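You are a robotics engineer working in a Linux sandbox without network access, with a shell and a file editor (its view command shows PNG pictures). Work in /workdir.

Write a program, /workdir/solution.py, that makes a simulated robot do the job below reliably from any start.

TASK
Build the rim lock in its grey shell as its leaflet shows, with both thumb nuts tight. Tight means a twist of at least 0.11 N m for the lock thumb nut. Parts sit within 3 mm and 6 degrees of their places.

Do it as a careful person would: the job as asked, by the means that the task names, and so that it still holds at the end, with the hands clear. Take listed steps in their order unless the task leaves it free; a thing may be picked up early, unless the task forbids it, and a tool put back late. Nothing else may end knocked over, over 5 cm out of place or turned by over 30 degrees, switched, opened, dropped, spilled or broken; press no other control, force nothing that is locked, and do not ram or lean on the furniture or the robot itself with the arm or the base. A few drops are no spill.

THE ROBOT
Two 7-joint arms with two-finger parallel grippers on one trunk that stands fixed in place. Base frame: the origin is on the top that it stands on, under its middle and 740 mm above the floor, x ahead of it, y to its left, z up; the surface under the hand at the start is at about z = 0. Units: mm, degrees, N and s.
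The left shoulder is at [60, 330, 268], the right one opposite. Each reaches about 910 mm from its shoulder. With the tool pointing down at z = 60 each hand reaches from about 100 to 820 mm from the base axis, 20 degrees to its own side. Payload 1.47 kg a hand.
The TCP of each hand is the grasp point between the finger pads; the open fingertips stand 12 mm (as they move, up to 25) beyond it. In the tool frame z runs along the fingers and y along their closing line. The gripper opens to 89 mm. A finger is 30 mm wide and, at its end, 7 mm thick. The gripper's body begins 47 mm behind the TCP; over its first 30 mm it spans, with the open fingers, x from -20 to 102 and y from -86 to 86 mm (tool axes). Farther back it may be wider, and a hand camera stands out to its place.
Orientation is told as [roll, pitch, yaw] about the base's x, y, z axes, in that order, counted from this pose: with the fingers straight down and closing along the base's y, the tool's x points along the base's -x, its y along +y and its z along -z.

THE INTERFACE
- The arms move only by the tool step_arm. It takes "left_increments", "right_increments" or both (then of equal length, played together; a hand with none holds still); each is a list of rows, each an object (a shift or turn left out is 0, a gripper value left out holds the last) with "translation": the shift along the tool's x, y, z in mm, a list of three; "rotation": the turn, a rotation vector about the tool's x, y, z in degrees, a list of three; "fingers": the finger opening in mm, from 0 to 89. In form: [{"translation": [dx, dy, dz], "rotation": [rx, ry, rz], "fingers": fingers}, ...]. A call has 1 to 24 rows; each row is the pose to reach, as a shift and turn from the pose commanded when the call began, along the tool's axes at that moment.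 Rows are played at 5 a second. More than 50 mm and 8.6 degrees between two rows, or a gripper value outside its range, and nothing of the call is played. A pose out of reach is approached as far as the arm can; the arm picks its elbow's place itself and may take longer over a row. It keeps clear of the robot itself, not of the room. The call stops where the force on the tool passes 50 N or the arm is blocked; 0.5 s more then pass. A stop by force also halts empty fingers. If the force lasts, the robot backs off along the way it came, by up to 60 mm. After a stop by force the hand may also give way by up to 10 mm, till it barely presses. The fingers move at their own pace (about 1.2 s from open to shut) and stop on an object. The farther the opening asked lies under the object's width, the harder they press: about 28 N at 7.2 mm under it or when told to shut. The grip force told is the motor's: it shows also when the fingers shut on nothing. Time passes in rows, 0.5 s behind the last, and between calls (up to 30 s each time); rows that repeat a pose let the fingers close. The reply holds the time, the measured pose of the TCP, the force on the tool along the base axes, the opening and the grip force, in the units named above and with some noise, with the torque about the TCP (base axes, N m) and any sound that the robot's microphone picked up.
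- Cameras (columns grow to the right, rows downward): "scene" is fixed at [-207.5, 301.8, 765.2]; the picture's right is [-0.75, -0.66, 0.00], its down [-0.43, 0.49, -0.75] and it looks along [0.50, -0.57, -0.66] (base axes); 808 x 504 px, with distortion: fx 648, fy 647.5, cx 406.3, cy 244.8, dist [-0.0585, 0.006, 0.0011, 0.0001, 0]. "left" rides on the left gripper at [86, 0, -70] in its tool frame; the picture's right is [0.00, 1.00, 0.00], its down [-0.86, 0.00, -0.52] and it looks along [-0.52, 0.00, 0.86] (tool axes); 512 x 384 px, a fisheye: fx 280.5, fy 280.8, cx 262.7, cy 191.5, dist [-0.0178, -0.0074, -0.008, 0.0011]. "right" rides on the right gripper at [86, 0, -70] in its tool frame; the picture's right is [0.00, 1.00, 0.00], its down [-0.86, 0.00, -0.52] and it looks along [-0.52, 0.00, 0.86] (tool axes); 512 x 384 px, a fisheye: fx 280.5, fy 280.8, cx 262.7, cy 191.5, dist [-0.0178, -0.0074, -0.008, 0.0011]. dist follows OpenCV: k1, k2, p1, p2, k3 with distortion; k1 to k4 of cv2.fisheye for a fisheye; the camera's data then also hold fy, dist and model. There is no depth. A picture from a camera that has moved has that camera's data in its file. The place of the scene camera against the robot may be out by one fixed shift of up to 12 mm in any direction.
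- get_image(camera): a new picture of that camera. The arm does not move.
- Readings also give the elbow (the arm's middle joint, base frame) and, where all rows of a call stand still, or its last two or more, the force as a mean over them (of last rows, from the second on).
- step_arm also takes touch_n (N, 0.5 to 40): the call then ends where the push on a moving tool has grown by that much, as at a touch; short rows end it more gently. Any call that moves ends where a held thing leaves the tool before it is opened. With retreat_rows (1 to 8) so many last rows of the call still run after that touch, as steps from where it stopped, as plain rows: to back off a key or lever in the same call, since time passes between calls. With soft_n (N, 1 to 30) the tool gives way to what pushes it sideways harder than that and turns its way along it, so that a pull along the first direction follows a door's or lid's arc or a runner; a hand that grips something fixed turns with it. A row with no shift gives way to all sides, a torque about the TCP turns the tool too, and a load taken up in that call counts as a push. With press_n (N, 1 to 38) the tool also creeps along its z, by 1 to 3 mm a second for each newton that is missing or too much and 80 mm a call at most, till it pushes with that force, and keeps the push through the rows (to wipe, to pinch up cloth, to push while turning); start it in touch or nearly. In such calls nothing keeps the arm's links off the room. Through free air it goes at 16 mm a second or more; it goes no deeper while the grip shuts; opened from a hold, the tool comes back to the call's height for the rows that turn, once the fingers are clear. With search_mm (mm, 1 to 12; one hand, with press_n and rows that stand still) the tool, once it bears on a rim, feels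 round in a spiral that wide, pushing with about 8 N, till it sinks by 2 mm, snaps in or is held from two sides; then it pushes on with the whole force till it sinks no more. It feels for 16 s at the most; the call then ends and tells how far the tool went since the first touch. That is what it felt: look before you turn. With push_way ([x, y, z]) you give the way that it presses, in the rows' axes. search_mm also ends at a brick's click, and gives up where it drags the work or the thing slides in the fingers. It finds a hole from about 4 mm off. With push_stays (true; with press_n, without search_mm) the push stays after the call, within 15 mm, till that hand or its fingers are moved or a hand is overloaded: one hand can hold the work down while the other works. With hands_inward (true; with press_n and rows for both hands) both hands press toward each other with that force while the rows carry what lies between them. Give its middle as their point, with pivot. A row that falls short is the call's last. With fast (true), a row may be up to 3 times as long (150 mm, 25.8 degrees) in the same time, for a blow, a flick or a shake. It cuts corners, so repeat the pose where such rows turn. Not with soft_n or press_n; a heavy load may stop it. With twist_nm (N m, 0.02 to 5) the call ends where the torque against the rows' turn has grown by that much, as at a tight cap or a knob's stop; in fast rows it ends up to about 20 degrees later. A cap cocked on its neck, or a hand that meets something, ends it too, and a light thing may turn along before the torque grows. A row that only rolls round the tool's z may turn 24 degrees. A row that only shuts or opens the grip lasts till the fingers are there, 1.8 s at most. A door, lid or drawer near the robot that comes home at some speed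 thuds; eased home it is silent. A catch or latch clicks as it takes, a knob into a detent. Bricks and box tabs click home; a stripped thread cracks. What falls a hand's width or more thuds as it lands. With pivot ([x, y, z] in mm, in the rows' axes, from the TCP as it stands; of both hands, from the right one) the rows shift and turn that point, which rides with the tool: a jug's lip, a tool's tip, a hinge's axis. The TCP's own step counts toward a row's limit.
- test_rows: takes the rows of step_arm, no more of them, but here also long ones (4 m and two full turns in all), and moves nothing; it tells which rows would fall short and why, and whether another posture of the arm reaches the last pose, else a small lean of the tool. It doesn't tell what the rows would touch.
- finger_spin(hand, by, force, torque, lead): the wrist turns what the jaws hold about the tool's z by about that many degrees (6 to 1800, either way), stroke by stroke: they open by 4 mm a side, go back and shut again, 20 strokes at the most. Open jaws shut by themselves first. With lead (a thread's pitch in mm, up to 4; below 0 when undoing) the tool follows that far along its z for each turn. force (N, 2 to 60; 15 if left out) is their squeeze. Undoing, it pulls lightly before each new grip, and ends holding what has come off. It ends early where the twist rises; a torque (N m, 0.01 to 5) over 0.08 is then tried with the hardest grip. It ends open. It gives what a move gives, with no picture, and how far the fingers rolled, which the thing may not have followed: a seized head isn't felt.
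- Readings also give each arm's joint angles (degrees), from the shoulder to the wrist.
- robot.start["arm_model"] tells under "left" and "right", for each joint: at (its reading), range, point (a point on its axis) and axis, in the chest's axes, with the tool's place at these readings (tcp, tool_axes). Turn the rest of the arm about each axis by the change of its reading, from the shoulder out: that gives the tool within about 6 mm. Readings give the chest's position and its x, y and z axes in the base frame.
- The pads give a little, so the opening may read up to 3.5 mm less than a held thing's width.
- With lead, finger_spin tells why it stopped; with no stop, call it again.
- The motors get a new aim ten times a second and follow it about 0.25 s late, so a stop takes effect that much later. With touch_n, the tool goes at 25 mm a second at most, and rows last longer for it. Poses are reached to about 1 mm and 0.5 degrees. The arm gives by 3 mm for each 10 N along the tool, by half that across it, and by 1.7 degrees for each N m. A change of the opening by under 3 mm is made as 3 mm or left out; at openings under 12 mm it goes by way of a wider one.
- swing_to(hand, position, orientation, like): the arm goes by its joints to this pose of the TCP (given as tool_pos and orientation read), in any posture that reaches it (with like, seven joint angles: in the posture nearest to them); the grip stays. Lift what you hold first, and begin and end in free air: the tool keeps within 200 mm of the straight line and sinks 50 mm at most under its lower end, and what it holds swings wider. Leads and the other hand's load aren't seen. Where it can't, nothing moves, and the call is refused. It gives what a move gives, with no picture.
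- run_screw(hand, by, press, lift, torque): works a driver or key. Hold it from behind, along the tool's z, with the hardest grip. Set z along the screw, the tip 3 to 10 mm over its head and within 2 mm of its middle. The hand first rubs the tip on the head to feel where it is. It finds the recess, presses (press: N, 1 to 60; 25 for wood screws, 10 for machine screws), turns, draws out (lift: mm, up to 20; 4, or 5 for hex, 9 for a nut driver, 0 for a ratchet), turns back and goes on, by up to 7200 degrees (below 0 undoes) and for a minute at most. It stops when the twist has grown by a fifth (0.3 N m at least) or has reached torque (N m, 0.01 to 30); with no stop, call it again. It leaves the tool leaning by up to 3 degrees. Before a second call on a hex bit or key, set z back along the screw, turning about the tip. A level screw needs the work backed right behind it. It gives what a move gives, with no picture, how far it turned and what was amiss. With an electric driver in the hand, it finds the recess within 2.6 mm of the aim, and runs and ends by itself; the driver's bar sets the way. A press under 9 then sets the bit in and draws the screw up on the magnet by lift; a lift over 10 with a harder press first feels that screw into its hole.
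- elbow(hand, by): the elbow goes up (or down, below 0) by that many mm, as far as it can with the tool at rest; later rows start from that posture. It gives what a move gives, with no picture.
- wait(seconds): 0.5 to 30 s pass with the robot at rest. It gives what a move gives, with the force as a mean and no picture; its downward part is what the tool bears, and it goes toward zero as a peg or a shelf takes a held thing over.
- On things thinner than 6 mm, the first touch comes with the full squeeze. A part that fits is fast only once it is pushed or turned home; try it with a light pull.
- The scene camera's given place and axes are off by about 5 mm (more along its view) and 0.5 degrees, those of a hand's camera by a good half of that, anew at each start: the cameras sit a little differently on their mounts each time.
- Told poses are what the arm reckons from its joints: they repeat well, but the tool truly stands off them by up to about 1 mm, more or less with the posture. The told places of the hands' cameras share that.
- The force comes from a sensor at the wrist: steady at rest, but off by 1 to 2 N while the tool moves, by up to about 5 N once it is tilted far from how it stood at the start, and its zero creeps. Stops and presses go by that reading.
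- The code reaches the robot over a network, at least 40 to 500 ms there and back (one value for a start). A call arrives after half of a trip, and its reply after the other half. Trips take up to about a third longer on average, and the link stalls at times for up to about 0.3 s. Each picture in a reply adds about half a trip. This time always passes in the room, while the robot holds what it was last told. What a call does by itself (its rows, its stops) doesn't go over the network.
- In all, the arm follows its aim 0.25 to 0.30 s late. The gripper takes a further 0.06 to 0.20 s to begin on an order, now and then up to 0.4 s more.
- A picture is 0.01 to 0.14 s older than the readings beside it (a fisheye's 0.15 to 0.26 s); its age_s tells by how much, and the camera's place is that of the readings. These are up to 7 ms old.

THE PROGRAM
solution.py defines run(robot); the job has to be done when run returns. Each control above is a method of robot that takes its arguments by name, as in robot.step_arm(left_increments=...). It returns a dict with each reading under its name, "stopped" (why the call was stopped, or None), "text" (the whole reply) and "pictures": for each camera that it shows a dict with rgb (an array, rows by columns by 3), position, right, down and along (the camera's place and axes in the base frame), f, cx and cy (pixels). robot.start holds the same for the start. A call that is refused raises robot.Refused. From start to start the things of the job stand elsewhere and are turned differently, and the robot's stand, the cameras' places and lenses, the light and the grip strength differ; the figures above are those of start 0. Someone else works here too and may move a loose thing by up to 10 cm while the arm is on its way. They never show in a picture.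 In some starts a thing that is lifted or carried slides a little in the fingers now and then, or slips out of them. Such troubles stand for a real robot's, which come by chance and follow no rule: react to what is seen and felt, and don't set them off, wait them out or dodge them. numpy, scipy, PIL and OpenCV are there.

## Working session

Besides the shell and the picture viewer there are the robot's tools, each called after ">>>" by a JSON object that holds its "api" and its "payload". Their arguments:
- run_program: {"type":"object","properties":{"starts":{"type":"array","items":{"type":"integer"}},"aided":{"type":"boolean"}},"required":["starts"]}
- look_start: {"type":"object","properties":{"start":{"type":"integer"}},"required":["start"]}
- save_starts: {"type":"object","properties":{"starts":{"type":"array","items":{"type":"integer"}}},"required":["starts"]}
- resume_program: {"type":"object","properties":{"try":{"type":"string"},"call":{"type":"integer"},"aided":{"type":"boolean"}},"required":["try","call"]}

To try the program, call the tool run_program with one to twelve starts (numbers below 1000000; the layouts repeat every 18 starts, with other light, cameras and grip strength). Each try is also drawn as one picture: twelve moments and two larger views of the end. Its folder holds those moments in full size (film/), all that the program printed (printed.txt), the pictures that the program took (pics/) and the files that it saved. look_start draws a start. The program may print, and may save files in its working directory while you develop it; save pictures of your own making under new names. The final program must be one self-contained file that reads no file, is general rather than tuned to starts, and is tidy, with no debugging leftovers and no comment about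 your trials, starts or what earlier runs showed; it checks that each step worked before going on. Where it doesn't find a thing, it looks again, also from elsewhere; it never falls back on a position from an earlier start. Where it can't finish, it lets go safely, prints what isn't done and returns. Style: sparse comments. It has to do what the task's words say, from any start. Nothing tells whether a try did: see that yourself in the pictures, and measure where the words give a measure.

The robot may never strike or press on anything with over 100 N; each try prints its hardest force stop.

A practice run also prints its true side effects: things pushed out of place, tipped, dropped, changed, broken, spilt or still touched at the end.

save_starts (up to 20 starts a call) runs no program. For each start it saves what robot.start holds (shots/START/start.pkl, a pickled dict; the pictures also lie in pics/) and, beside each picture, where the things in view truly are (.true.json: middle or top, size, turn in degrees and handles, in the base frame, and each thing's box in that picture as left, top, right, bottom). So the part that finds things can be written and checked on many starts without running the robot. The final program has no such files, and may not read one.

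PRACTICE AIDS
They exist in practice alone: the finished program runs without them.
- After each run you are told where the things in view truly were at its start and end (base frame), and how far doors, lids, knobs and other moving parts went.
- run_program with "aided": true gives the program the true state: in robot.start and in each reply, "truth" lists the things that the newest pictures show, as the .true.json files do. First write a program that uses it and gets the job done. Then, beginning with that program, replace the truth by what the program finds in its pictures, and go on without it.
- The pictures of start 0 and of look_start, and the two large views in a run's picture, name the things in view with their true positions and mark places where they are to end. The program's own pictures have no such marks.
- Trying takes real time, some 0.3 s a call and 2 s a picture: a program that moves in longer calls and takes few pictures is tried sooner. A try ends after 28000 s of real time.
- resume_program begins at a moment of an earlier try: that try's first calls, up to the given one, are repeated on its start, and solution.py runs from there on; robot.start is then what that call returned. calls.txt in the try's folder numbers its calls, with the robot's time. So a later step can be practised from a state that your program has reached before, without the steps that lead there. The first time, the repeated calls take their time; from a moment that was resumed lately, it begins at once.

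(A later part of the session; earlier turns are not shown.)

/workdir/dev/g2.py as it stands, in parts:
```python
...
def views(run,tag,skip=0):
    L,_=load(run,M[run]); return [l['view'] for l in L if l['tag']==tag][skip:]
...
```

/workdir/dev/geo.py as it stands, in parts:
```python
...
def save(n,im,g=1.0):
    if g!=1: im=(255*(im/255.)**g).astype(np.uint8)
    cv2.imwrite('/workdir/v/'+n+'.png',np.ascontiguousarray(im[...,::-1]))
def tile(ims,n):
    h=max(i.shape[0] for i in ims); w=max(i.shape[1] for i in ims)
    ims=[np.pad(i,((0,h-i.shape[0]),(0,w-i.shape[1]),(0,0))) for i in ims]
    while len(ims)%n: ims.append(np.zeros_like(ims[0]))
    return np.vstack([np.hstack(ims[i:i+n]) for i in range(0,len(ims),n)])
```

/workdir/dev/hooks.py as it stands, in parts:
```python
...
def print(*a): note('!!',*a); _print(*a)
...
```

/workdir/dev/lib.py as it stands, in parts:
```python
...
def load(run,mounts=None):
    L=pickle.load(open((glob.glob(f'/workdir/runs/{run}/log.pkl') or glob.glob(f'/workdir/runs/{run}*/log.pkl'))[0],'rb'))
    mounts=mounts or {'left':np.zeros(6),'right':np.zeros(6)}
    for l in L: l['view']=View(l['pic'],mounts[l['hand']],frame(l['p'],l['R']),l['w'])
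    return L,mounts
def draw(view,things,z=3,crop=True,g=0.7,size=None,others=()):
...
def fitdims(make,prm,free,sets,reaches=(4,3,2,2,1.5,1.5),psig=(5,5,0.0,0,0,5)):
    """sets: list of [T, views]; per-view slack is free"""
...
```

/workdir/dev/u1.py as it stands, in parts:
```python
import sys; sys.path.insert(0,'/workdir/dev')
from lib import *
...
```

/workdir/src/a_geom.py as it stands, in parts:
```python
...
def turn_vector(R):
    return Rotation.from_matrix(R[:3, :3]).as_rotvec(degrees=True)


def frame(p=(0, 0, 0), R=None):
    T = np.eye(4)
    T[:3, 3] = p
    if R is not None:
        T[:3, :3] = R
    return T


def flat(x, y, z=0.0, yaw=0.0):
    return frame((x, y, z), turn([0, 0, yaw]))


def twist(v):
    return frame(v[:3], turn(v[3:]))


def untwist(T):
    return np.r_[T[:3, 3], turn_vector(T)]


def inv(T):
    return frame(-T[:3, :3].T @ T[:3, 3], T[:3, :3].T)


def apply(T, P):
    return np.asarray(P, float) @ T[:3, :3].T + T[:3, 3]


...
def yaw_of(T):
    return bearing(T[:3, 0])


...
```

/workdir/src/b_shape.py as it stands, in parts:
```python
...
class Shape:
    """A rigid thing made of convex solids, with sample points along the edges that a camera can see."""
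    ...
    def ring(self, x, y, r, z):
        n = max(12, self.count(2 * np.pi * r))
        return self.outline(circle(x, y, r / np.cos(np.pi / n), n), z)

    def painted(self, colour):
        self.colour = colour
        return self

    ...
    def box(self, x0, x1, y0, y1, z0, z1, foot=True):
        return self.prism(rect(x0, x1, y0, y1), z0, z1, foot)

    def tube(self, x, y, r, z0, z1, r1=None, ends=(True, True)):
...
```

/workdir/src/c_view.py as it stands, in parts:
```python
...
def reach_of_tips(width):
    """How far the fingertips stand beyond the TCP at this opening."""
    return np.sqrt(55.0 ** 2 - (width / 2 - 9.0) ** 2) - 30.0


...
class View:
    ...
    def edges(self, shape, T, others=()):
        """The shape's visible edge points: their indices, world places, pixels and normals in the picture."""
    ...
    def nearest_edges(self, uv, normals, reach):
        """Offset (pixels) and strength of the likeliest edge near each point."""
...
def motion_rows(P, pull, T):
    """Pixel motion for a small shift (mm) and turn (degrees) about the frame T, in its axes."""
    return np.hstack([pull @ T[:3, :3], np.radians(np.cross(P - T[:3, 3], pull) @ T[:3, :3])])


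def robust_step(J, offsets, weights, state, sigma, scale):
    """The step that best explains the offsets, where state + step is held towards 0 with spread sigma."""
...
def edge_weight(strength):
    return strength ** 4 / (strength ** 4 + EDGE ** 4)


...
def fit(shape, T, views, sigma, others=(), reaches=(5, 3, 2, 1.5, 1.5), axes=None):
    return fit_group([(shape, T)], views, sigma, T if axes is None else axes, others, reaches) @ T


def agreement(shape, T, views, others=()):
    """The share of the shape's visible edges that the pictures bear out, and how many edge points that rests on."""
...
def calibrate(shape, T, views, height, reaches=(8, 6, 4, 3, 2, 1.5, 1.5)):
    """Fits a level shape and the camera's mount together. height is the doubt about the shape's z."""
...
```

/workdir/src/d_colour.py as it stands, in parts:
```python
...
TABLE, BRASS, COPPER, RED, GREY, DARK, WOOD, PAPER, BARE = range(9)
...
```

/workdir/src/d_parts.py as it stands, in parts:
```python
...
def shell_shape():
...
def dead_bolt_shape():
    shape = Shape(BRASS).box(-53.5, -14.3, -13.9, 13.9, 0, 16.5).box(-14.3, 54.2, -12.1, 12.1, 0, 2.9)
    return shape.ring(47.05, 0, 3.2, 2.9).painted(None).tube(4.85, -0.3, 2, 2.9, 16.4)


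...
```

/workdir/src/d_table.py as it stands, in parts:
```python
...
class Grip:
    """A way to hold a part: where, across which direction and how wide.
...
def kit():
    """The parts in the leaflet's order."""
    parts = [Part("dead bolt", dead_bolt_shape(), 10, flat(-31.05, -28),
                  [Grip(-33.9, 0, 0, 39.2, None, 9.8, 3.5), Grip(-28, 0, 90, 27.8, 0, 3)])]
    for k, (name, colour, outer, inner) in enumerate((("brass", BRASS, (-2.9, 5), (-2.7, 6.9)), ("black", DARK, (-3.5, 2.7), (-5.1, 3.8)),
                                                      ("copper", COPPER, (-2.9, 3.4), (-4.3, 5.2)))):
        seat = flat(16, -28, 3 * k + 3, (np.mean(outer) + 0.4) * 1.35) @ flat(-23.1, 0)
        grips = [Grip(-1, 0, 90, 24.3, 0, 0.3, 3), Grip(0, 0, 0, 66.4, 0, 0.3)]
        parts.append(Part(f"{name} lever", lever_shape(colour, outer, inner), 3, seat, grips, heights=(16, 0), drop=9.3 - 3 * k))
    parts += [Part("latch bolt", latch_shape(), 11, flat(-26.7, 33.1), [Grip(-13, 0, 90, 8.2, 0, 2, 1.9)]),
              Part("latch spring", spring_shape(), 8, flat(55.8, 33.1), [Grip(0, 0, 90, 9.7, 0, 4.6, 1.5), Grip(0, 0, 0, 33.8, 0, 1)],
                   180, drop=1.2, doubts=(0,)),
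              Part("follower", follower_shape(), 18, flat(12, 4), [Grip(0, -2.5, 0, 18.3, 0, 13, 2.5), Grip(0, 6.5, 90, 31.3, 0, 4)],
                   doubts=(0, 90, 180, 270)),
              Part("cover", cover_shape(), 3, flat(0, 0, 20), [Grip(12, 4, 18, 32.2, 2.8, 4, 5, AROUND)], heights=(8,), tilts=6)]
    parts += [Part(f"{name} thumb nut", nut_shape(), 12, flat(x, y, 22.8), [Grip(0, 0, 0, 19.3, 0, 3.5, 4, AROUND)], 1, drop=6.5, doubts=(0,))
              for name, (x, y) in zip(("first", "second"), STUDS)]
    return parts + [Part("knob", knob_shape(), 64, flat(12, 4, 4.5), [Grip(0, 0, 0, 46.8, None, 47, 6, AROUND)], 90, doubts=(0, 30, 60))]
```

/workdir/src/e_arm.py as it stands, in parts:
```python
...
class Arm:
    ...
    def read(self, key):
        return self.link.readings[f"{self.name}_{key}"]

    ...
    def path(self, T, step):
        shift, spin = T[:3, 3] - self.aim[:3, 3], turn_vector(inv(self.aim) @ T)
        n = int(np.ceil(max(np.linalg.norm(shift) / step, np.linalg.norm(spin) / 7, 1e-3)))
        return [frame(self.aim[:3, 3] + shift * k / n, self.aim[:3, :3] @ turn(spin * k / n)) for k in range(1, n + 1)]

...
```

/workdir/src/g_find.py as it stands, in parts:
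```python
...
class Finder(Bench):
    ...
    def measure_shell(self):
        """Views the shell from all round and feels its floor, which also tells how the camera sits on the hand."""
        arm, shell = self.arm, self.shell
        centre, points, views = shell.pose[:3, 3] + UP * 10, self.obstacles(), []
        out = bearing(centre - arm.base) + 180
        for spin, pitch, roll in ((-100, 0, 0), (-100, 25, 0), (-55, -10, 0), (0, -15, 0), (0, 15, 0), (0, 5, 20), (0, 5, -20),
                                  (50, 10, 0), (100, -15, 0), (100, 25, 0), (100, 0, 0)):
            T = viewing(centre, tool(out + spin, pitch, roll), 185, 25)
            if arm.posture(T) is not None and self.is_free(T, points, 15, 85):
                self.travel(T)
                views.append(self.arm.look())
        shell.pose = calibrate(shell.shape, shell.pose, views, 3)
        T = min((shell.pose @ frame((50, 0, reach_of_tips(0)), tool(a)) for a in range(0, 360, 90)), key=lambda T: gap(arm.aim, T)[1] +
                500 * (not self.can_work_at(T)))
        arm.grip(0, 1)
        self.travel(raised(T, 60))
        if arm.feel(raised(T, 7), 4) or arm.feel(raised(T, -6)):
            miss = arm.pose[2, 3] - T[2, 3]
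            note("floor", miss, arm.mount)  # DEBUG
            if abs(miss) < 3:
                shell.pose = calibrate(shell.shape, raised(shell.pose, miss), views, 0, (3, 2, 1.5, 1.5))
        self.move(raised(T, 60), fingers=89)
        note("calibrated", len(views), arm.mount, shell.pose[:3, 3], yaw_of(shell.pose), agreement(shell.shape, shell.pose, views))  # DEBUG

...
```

View /workdir/v/a.png

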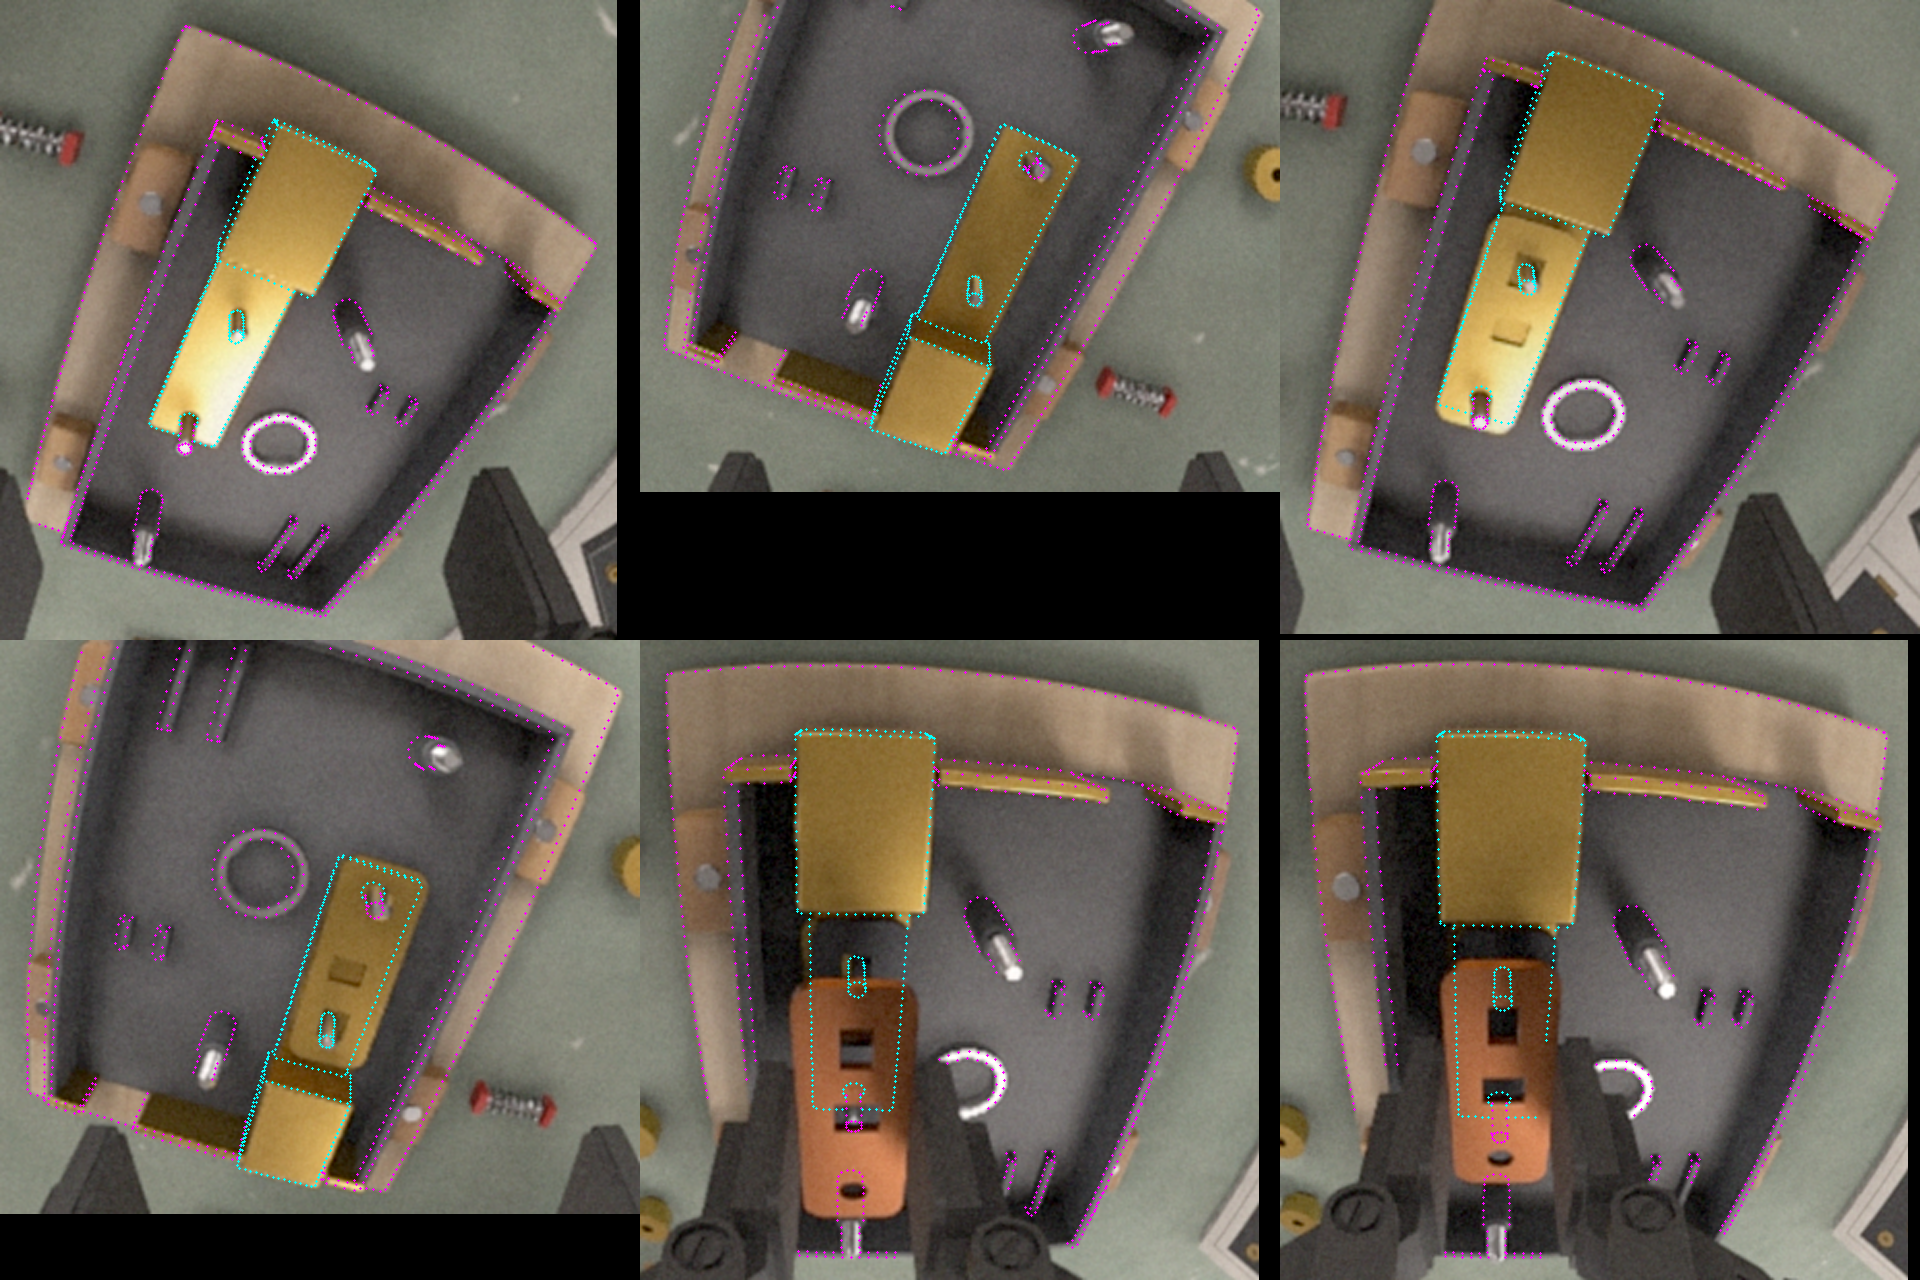

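```bash
cd /workdir && cat > dev/u2.py <<'E'
import sys; sys.path.insert(0,'/workdir/dev')
from lib import *
def calib(shape, T, views, height, st, sr, tilt, reaches=(8, 6, 4, 3, 2, 1.5, 1.5)):
    mount, n = views[0].mount, len(views)
    sigma = np.r_[30, 30, height, tilt, tilt, 10, 4, 4, 7, [0.5] * 3, ([st] * 3 + [sr] * 3) * n]
    for reach in reaches:
        rows, offsets, weights = [], [], []
        for i, view in enumerate(views):
            _, P, uv, normals = view.edges(shape, T)
            offset, strength = view.nearest_edges(uv, normals, reach)
            pull, J = view.pull(P, uv, normals), np.zeros((len(P), len(sigma)))
            J[:, :6] = motion_rows(P, pull, T)
            J[:, 6:12] = J[:, 12 + 6 * i:18 + 6 * i] = -motion_rows(P, pull, view.pose)
            rows.append(J); offsets.append(offset); weights.append(edge_weight(strength))
        state = np.r_[np.zeros(6), mount, np.concatenate([view.slack for view in views])]
        step = robust_step(np.vstack(rows), np.concatenate(offsets), np.concatenate(weights), state, sigma, reach / 2)
        T = T @ twist(step[:6]); mount += step[6:12]
        for i, view in enumerate(views): view.slack += step[12 + 6 * i:18 + 6 * i]
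    return T
sh=shell_shape()
for run in sys.argv[1:]:
    L,m=load(run); 
    line=[l for l in open(f'runs/{run}/notes.txt') if l.startswith('calibrated')][0]; print(line)
    import re
    nums=[float(x) for x in re.findall(r'-?\d+\.?\d*',line)]; n=int(nums[0]); S0=flat(*nums[7:11])
    tr=[t for l in L[9:12] for t in (l['truth']['things'] if isinstance(l['truth'],dict) else l['truth']) if 'shell' in t['name'] or 'case' in t['name']]; print(tr[:1])
    for st,sr,tilt,h in ((.25,.04,0,3),(.25,.002,0,3),(.05,.002,0,3),(.05,.002,0.3,3),(.05,.002,0,0)):
        m['right'][:]=0
        for l in L: l['view'].slack[:]=0
        vs=[l['view'] for l in L[9:9+n]]
        S=calib(sh,S0,vs,h,st,sr,tilt)
        sl=np.array([v.slack for v in vs])
        for v in vs: v.slack[:]=0
        off=np.array([fit(sh,S,[v],(3,3,3,0,0,1),reaches=(3,2,1.5))[:3,3]-S[:3,3] for v in vs])
        print(st,sr,tilt,h,'mount',m['right'],'S',S[:3,3],turn_vector(S@flat(0,0,0,-yaw_of(S))),'slack',sl.std(0),'off',off.mean(0),off.std(0),round(agreement(sh,S,vs)[0],3))
E
time python dev/u2.py 016_start0 016_start1 016_start2
```

```text
calibrated 11 (-0.09 1.44 1.24 -0.42 -0.38 -0.03) (350.66 -250.01 22.14) -90.05 (0.71 8770)

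[]
0.25 0.04 0 3 mount [-0.99  1.49  1.63 -0.41 -0.32 -0.09] S [ 349.93 -249.8    21.82] [ 0.  0. -0.] slack [0.08 0.08 0.16 0.01 0.01 0.02] off [0.01 0.   0.  ] [0.1  0.09 0.23] 0.765
0.25 0.002 0 3 mount [-0.97  1.49  1.62 -0.41 -0.33 -0.07] S [ 349.94 -249.79   21.82] [ 0.  0. -0.] slack [0.1  0.1  0.16 0.   0.   0.  ] off [ 0.   -0.    0.01] [0.1  0.09 0.23] 0.765
0.05 0.002 0 3 mount [-0.93  1.43  1.62 -0.42 -0.36 -0.01] S [ 349.93 -249.78   21.81] [ 0.  0. -0.] slack [0.04 0.04 0.03 0.   0.   0.  ] off [ 0.01 -0.01  0.01] [0.1  0.08 0.23] 0.766
0.05 0.002 0.3 3 mount [-0.91  1.5   1.62 -0.4  -0.37 -0.03] S [ 349.92 -249.79   21.82] [ 0.05 -0.03 -0.  ] slack [0.04 0.03 0.03 0.   0.   0.  ] off [ 0.01 -0.    0.01] [0.09 0.08 0.23] 0.766
0.05 0.002 0 0 mount [-0.91  1.66  1.36 -0.39 -0.37 -0.  ] S [ 349.93 -249.77   22.14] [ 0.  0. -0.] slack [0.04 0.04 0.03 0.   0.   0.  ] off [ 0.01 -0.   -0.03] [0.1  0.11 0.24] 0.763
calibrated 11 (0.12 -0.53 -5.66 -0.21 0.03 0.11) (349.27 -250.66 21.64) -89.88 (0.81 8850)

[]
0.25 0.04 0 3 mount [ 0.11 -0.02 -6.64 -0.2   0.03  0.1 ] S [ 349.3  -250.65   22.78] [0. 0. 0.] slack [0.12 0.09 0.17 0.02 0.01 0.01] off [-0.02 -0.02  0.01] [0.18 0.14 0.17] 0.786
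0.25 0.002 0 3 mount [ 0.07  0.03 -6.7  -0.2   0.05  0.07] S [ 349.27 -250.67   22.86] [0. 0. 0.] slack [0.14 0.13 0.17 0.   0.   0.  ] off [-0. -0.  0.] [0.18 0.14 0.17] 0.787
0.05 0.002 0 3 mount [-0.15 -0.03 -6.74 -0.22  0.13 -0.07] S [ 349.28 -250.67   22.88] [0. 0. 0.] slack [0.06 0.06 0.04 0.   0.   0.  ] off [ 0.   -0.    0.01] [0.18 0.14 0.17] 0.788
0.05 0.002 0.3 3 mount [-0.13 -0.18 -6.76 -0.26  0.12 -0.03] S [ 349.28 -250.66   22.89] [-0.06  0.09 -0.  ] slack [0.06 0.06 0.04 0.   0.   0.  ] off [-0.    0.    0.01] [0.17 0.14 0.18] 0.789
0.05 0.002 0 0 mount [-0.23 -0.9  -5.78 -0.32  0.16 -0.13] S [ 349.26 -250.67   21.64] [0. 0. 0.] slack [0.1  0.09 0.04 0.   0.   0.  ] off [ 0.01 -0.01  0.18] [0.2  0.29 0.18] 0.752
calibrated 11 (1.03 -1.03 -8.50 -0.33 -0.12 -0.06) (349.36 -250.53 21.64) -89.89 (0.81 8874)

[]
0.25 0.04 0 3 mount [ 1.03 -0.78 -8.98 -0.33 -0.13 -0.06] S [ 349.37 -250.52   22.2 ] [0. 0. 0.] slack [0.13 0.09 0.13 0.02 0.01 0.01] off [-0.01 -0.03  0.01] [0.17 0.16 0.13] 0.781
0.25 0.002 0 3 mount [ 1.   -0.77 -9.01 -0.33 -0.11 -0.09] S [ 349.36 -250.55   22.24] [ 0.  0. -0.] slack [0.17 0.12 0.13 0.   0.   0.  ] off [-0.  0.  0.] [0.17 0.16 0.13] 0.782
0.05 0.002 0 3 mount [ 0.73 -0.78 -9.09 -0.34 -0.01 -0.28] S [ 349.37 -250.55   22.31] [0. 0. 0.] slack [0.07 0.05 0.03 0.   0.   0.  ] off [-0.    0.01  0.01] [0.16 0.17 0.12] 0.783
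0.05 0.002 0.3 3 mount [ 0.68 -0.86 -9.09 -0.36  0.   -0.25] S [ 349.37 -250.54   22.3 ] [-0.07  0.02 -0.  ] slack [0.07 0.05 0.03 0.   0.   0.  ] off [-0.    0.01  0.01] [0.16 0.16 0.13] 0.784
0.05 0.002 0 0 mount [ 0.7  -1.22 -8.56 -0.39 -0.   -0.31] S [ 349.35 -250.55   21.64] [ 0.  0. -0.] slack [0.09 0.07 0.03 0.   0.   0.  ] off [0.   0.01 0.1 ] [0.17 0.19 0.13] 0.771
real	0m23.439s
user	0m35.060s
sys	0m0.671s
```

```bash
cd /workdir && python - <<'E'
import re
p='src/c_view.py'; s=open(p).read()
old=s[s.index('    sigma = np.r_[30, 30, height'):s.index('        rows, offsets, weights = [], [], []\n        for i, view in enumerate(views):')]
new='''    for reach in reaches:
        sigma = np.r_[30, 30, height, 0, 0, 10, 4, 4, 7, [0.5] * 3, np.tile([0.25] * 3 + [0.03] * 3, n) * (reach < 2)]
'''
s=s.replace(old,new).replace("reaches=(8, 6, 4, 3, 2, 1.5, 1.5)):\n    \"\"\"Fits a level","reaches=(8, 6, 4, 3, 3, 2, 2, 1.5, 1.5)):\n    \"\"\"Fits a level")
s=s.replace("    mount, n = views[0].mount, len(views)\n","    mount, n = views[0].mount, len(views)\n    for view in views:\n        view.slack[:] = 0\n")
open(p,'w').write(s)
E
cat >> dev/lib.py <<'E'
import re
def recal(run):
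    L,m=load(run)
    line=[l for l in open(f'/workdir/runs/{run}/notes.txt') if l.startswith('calibrated')][0]
    nums=[float(x) for x in re.findall(r'-?\d+\.?\d*',line)]; n=int(nums[0]); S0=flat(*nums[7:11])
    vs=[l['view'] for l in L[9:9+n]]
    S=calibrate(shell_shape(),S0,vs,0)
    return L,m,S
def true_of(l,name):
    tr=l['truth'] or []
    return [t for t in (tr['things'] if isinstance(tr,dict) else tr) if t['name']==name]
E
cat > dev/u3.py <<'E'
import sys; sys.path.insert(0,'/workdir/dev')
from lib import *
def dead(x0,x1,x2,hw,tw,h,t,hx,hr,px,py,ph,b):
    shape = Shape(BRASS).box(x0, x1, -hw, hw, 0, h).box(x1, x2, -tw, tw, b, t)
    return shape.ring(hx, 0, hr, t).painted(None).tube(px, py, 2, t, ph)
prm=dict(x0=-53.5,x1=-14.3,x2=54.2,hw=13.9,tw=12.1,h=16.5,t=2.9,hx=47.05,hr=3.2,px=4.85,py=-.3,ph=16.4,b=0)
sets=[];ims=[]
for run in ('016_start0','016_start1','016_start2'):
    L,m,S=recal(run); print(run,m['right'],S[:3,3])
    idx=[i for i,l in enumerate(L) if l['tag']=='dead bolt'][:4]
    t=true_of(L[idx[0]],'dead bolt')[0]; print(t)
    T=flat(t['centre'][0],t['centre'][1],S[2,3]-22,t['yaw'])
    vs=[L[i]['view'] for i in idx[:3]]
    T=max((fit(dead(**prm),T@flat(0,0,0,a),vs,(3,3,0,0,0,3)) for a in (0,180)),key=lambda T:agreement(dead(**prm),T,vs)[0])
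    print(T[:3,3],[agreement(dead(**prm),T,[v]) for v in vs])
    sets.append([T,vs])
p=fitdims(dead,prm,[k for k in prm if k not in ('x0',)],sets)
for T,vs in sets:
    print([agreement(dead(**p),T,[v])[0] for v in vs], untwist(inv(T)@fit(dead(**p),T,vs,(2,2,2,2,2,2))))
    ims+=[draw(v,[(dead(**p),T)],size=600) for v in vs]
save('a',tile(ims,3))
E
python dev/u3.py
```

```text
016_start0 [-0.98  1.63  1.35 -0.41 -0.33 -0.08] [ 349.94 -249.8    22.14]
{'name': 'dead bolt', 'centre': [433.0, -25.0, 9.0], 'size': [107.0, 28.0, 17.0], 'yaw': 108.0, 'tilt': 0, 'foot_top_z': [0.0, 17.0]}
[433.25 -25.16   0.14] [(np.float64(0.7012453641895162), 297), (np.float64(0.6842721632597192), 278), (np.float64(0.8054372204811947), 262)]
016_start1 [ 0.11 -0.53 -5.66 -0.21  0.03  0.1 ] [ 349.26 -250.67   21.64]
{'name': 'dead bolt', 'centre': [376.0, 106.0, 9.0], 'size': [107.0, 28.0, 17.0], 'yaw': 60.0, 'tilt': 0, 'foot_top_z': [0.0, 17.0]}
[375.91 104.07  -0.36] [(np.float64(0.7587382176525119), 285), (np.float64(0.7461805552749466), 309), (np.float64(0.7314872075190542), 262)]
016_start2 [ 1.02 -1.04 -8.5  -0.33 -0.12 -0.07] [ 349.35 -250.54   21.64]
{'name': 'dead bolt', 'centre': [463.0, -216.0, 9.0], 'size': [107.0, 28.0, 17.0], 'yaw': 107.0, 'tilt': 0, 'foot_top_z': [0.0, 17.0]}
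[ 462.57 -217.56   -0.36] [(np.float64(0.7147352361152497), 239), (np.float64(0.641032040667541), 220), (np.float64(0.7656570837820351), 309)]
{'x1': -15.19, 'x2': 53.34, 'hw': 13.79, 'tw': 12.1, 'h': 16.45, 't': 2.9, 'hx': 46.34, 'hr': 3.22, 'px': 4.54, 'py': -0.33, 'ph': 16.54, 'b': -0.19}
[np.float64(0.7602134983096966), np.float64(0.7576672446810456), np.float64(0.7827579731598916)] [-0.02  0.06  0.01  0.58  0.08 -0.06]
[np.float64(0.8083771049719374), np.float64(0.7995791686406019), np.float64(0.8158995626533746)] [ 0.    0.13  0.04  1.31  0.16 -0.1 ]
[np.float64(0.837572666065786), np.float64(0.7830400791055406), np.float64(0.8622664860879358)] [ 0.01  0.03  0.1   0.45  0.04 -0.04]
```

View /workdir/v/a.png

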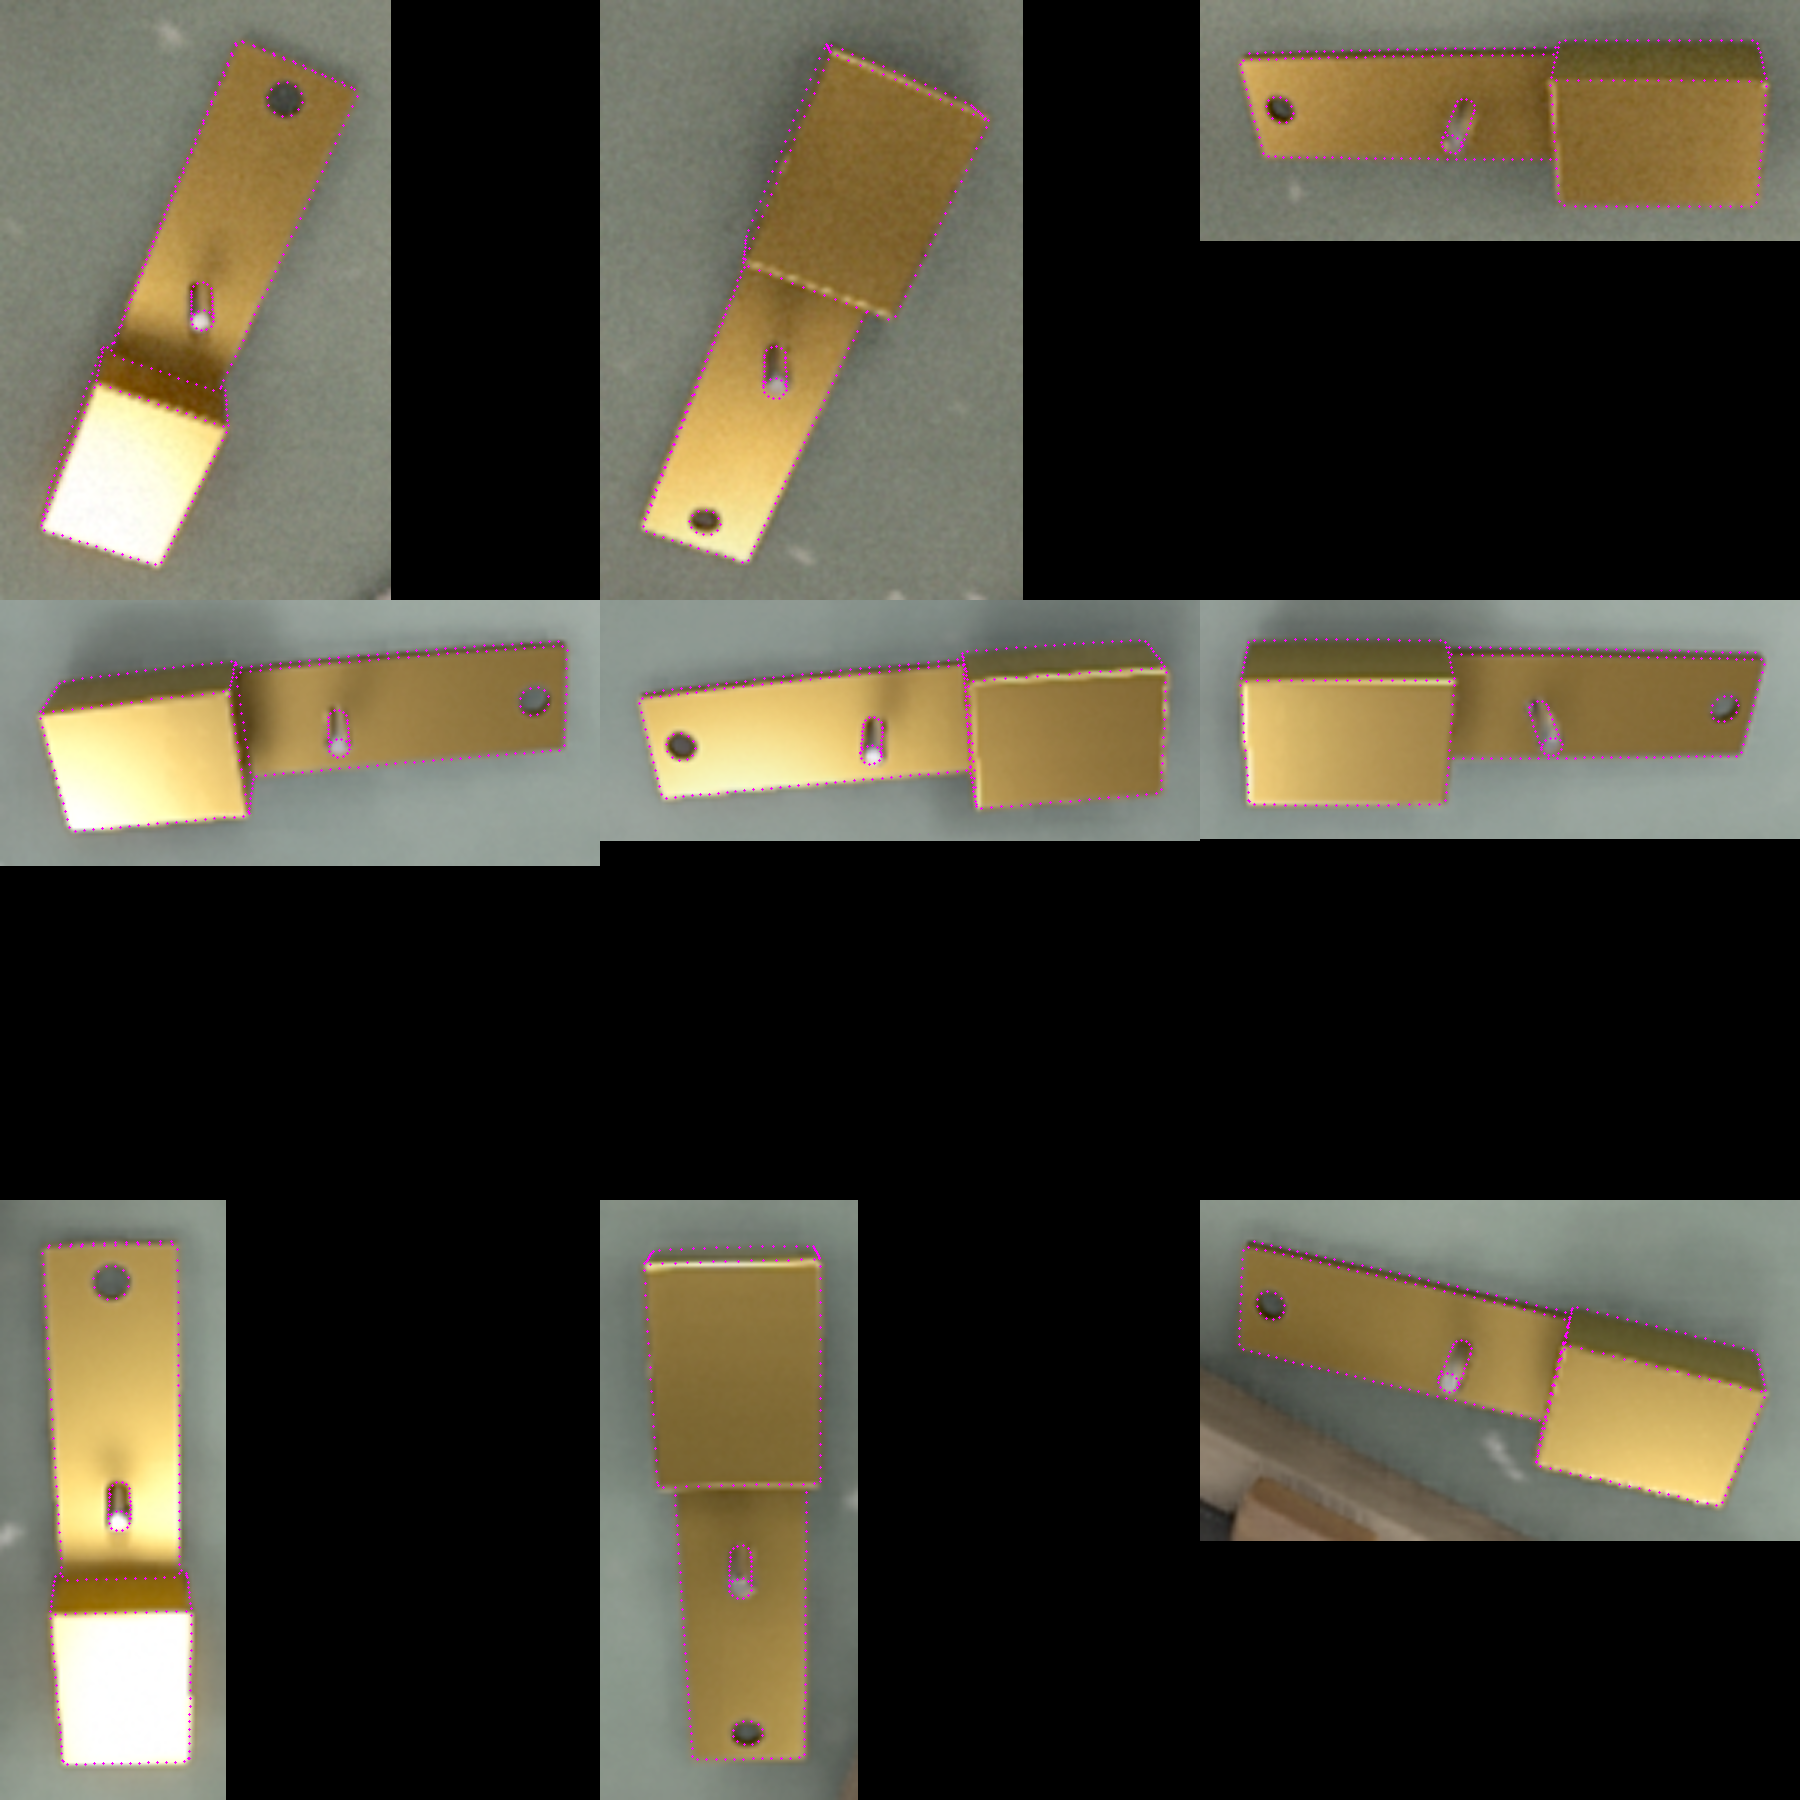

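```bash
cd /workdir && python - <<'E'
p='src/d_parts.py'; s=open(p).read()
s=s.replace("box(-53.5, -14.3, -13.9, 13.9, 0, 16.5).box(-14.3, 54.2, -12.1, 12.1, 0, 2.9)","box(-53.3, -14.9, -13.8, 13.8, 0, 16.5).box(-14.9, 53.6, -12.1, 12.1, 0, 2.9)")
s=s.replace("shape.ring(47.05, 0, 3.2, 2.9).painted(None).tube(4.85, -0.3, 2, 2.9, 16.4)","shape.ring(46.6, 0, 3.2, 2.9).painted(None).tube(4.8, -0.3, 2, 2.9, 16.5)")
open(p,'w').write(s)
p='src/d_table.py'; s=open(p).read()
s=s.replace("flat(-31.05, -28)","flat(-30.6, -28)").replace("Grip(-33.9, 0, 0, 39.2,","Grip(-34.1, 0, 0, 39,")
open(p,'w').write(s)
E
cat > dev/u4.py <<'E'
import sys; sys.path.insert(0,'/workdir/dev')
from lib import *
TN={'dead bolt':'dead bolt','brass lever':'brass lock lever','black lever':'black lock lever','copper lever':'copper lock lever'}
P={p.name:p for p in kit()}
ims=[]
for run in ('016_start0','016_start1','016_start2'):
    L,m,S=recal(run)
    for name in TN:
        idx=[i for i,l in enumerate(L) if l['tag']==name and l['w']<60][:6]
        part=P[name]
        for i in idx:
            l=L[i]; v=l['view']; t=true_of(l,TN[name])
            if not t or t[0]['tilt']>0: continue
            t=t[0]; g=part.grips[0]
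            # level pose at the held height
            tipz=apply(v.hand,(0,0,reach_of_tips(g.width)))[2]
            best=None
            for a in (0,180):
                T=flat(t['centre'][0],t['centre'][1],tipz-g.tip,t['yaw']+a)
                T=fit(part.shape,T,[v],(3,3,0,0,0,3),reaches=(7,5,3,2,1.5))
                ag=agreement(part.shape,T,[v])[0]
                if not best or ag>best[0]: best=(ag,T)
            ag,T=best; axes=v.hand@frame((0,0,reach_of_tips(v.width)-5))
            T2=fit(part.shape,T,[v],(1.5, 0.5, 0.15, 0.5, 1.5, 0.7), axes=axes, reaches=(7, 5, 3, 2, 1.5, 1.5))
            T3=fit(part.shape,T,[v],(1.5, 0.5, 1.5, 0.5, 1.5, 0.7), axes=axes, reaches=(7, 5, 3, 2, 1.5, 1.5))
            print(run[-1],name,i,round(ag,2),untwist(inv(axes)@T2@inv(T)@axes),round(agreement(part.shape,T2,[v])[0],2),untwist(inv(axes)@T3@inv(T)@axes),round(agreement(part.shape,T3,[v])[0],2))
            if i==idx[0]: ims.append(draw(v,[(part.shape,T)],size=500))
save('a',tile(ims,4))
E
python dev/u4.py
```

```text
0 dead bolt 23 0.75 [ 0.06  0.16 -0.06  0.66 -0.2   0.49] 0.82 [ 0.4   0.13 -0.52  0.4  -0.13  0.3 ] 0.82
0 brass lever 31 0.79 [-0.03  0.01 -0.01 -0.05 -0.62 -0.01] 0.81 [ 0.04  0.01 -0.1  -0.04 -0.55 -0.02] 0.8
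0 brass lever 32 0.81 [-0.    0.01 -0.02  0.   -0.19 -0.01] 0.82 [ 0.16  0.01 -0.24  0.   -0.03 -0.04] 0.81
0 brass lever 33 0.82 [-0.01  0.01 -0.01 -0.   -0.2  -0.01] 0.81 [ 0.1   0.01 -0.17 -0.   -0.09 -0.02] 0.82
0 black lever 39 0.52 [ 0.98  0.05 -0.01 -0.03 -1.76 -0.06] 0.48 [ 1.21  0.03 -0.33 -0.03 -1.53 -0.13] 0.49
0 copper lever 47 0.82 [-0.03 -0.   -0.01  0.   -0.32 -0.01] 0.83 [ 0.03  0.   -0.08  0.   -0.29 -0.01] 0.84
1 dead bolt 23 0.61 [ 0.27 -0.12 -0.02 -0.24 -2.31 -0.03] 0.75 [ 0.5  -0.16 -0.34 -0.11 -2.32  0.05] 0.74
2 dead bolt 26 0.43 [-0.57  0.05 -0.04 -0.04 -2.42  0.38] 0.54 [ 1.86 -0.38 -2.95 -0.   -1.51  0.3 ] 0.65
2 dead bolt 30 0.68 [ 0.23 -0.02  0.03 -0.04 -1.24  0.06] 0.73 [-0.03  0.01  0.33 -0.15 -1.33 -0.05] 0.74
2 brass lever 44 0.8 [-0.03 -0.    0.   -0.03 -0.44 -0.  ] 0.81 [-0.07 -0.01  0.06 -0.03 -0.46  0.  ] 0.81
2 brass lever 46 0.83 [ 0.01 -0.   -0.    0.02 -0.04 -0.  ] 0.83 [ 0.05 -0.   -0.05  0.02  0.01  0.  ] 0.83
2 black lever 52 0.6 [-0.03 -0.03  0.03 -0.03  0.07  0.02] 0.6 [-0.65 -0.16  0.86 -0.02 -0.46  0.11] 0.63
2 black lever 56 0.67 [-0.03  0.01  0.02 -0.   -0.13 -0.03] 0.68 [-0.66 -0.1   0.85 -0.   -0.64 -0.1 ] 0.7
2 black lever 60 0.68 [-0.03  0.    0.03  0.01  0.03 -0.02] 0.68 [-0.9  -0.12  1.14  0.04 -0.67 -0.05] 0.72
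2 black lever 64 0.66 [-0.03  0.01  0.02  0.01  0.02  0.02] 0.66 [-0.74 -0.1   0.92  0.02 -0.53 -0.07] 0.69
2 black lever 68 0.69 [-0.03  0.01  0.03  0.02 -0.1  -0.02] 0.69 [-0.74 -0.09  0.93  0.02 -0.65 -0.01] 0.71
2 black lever 72 0.68 [-0.04 -0.01  0.03  0.01 -0.1  -0.  ] 0.68 [-0.79 -0.08  0.96  0.03 -0.68 -0.09] 0.71
```

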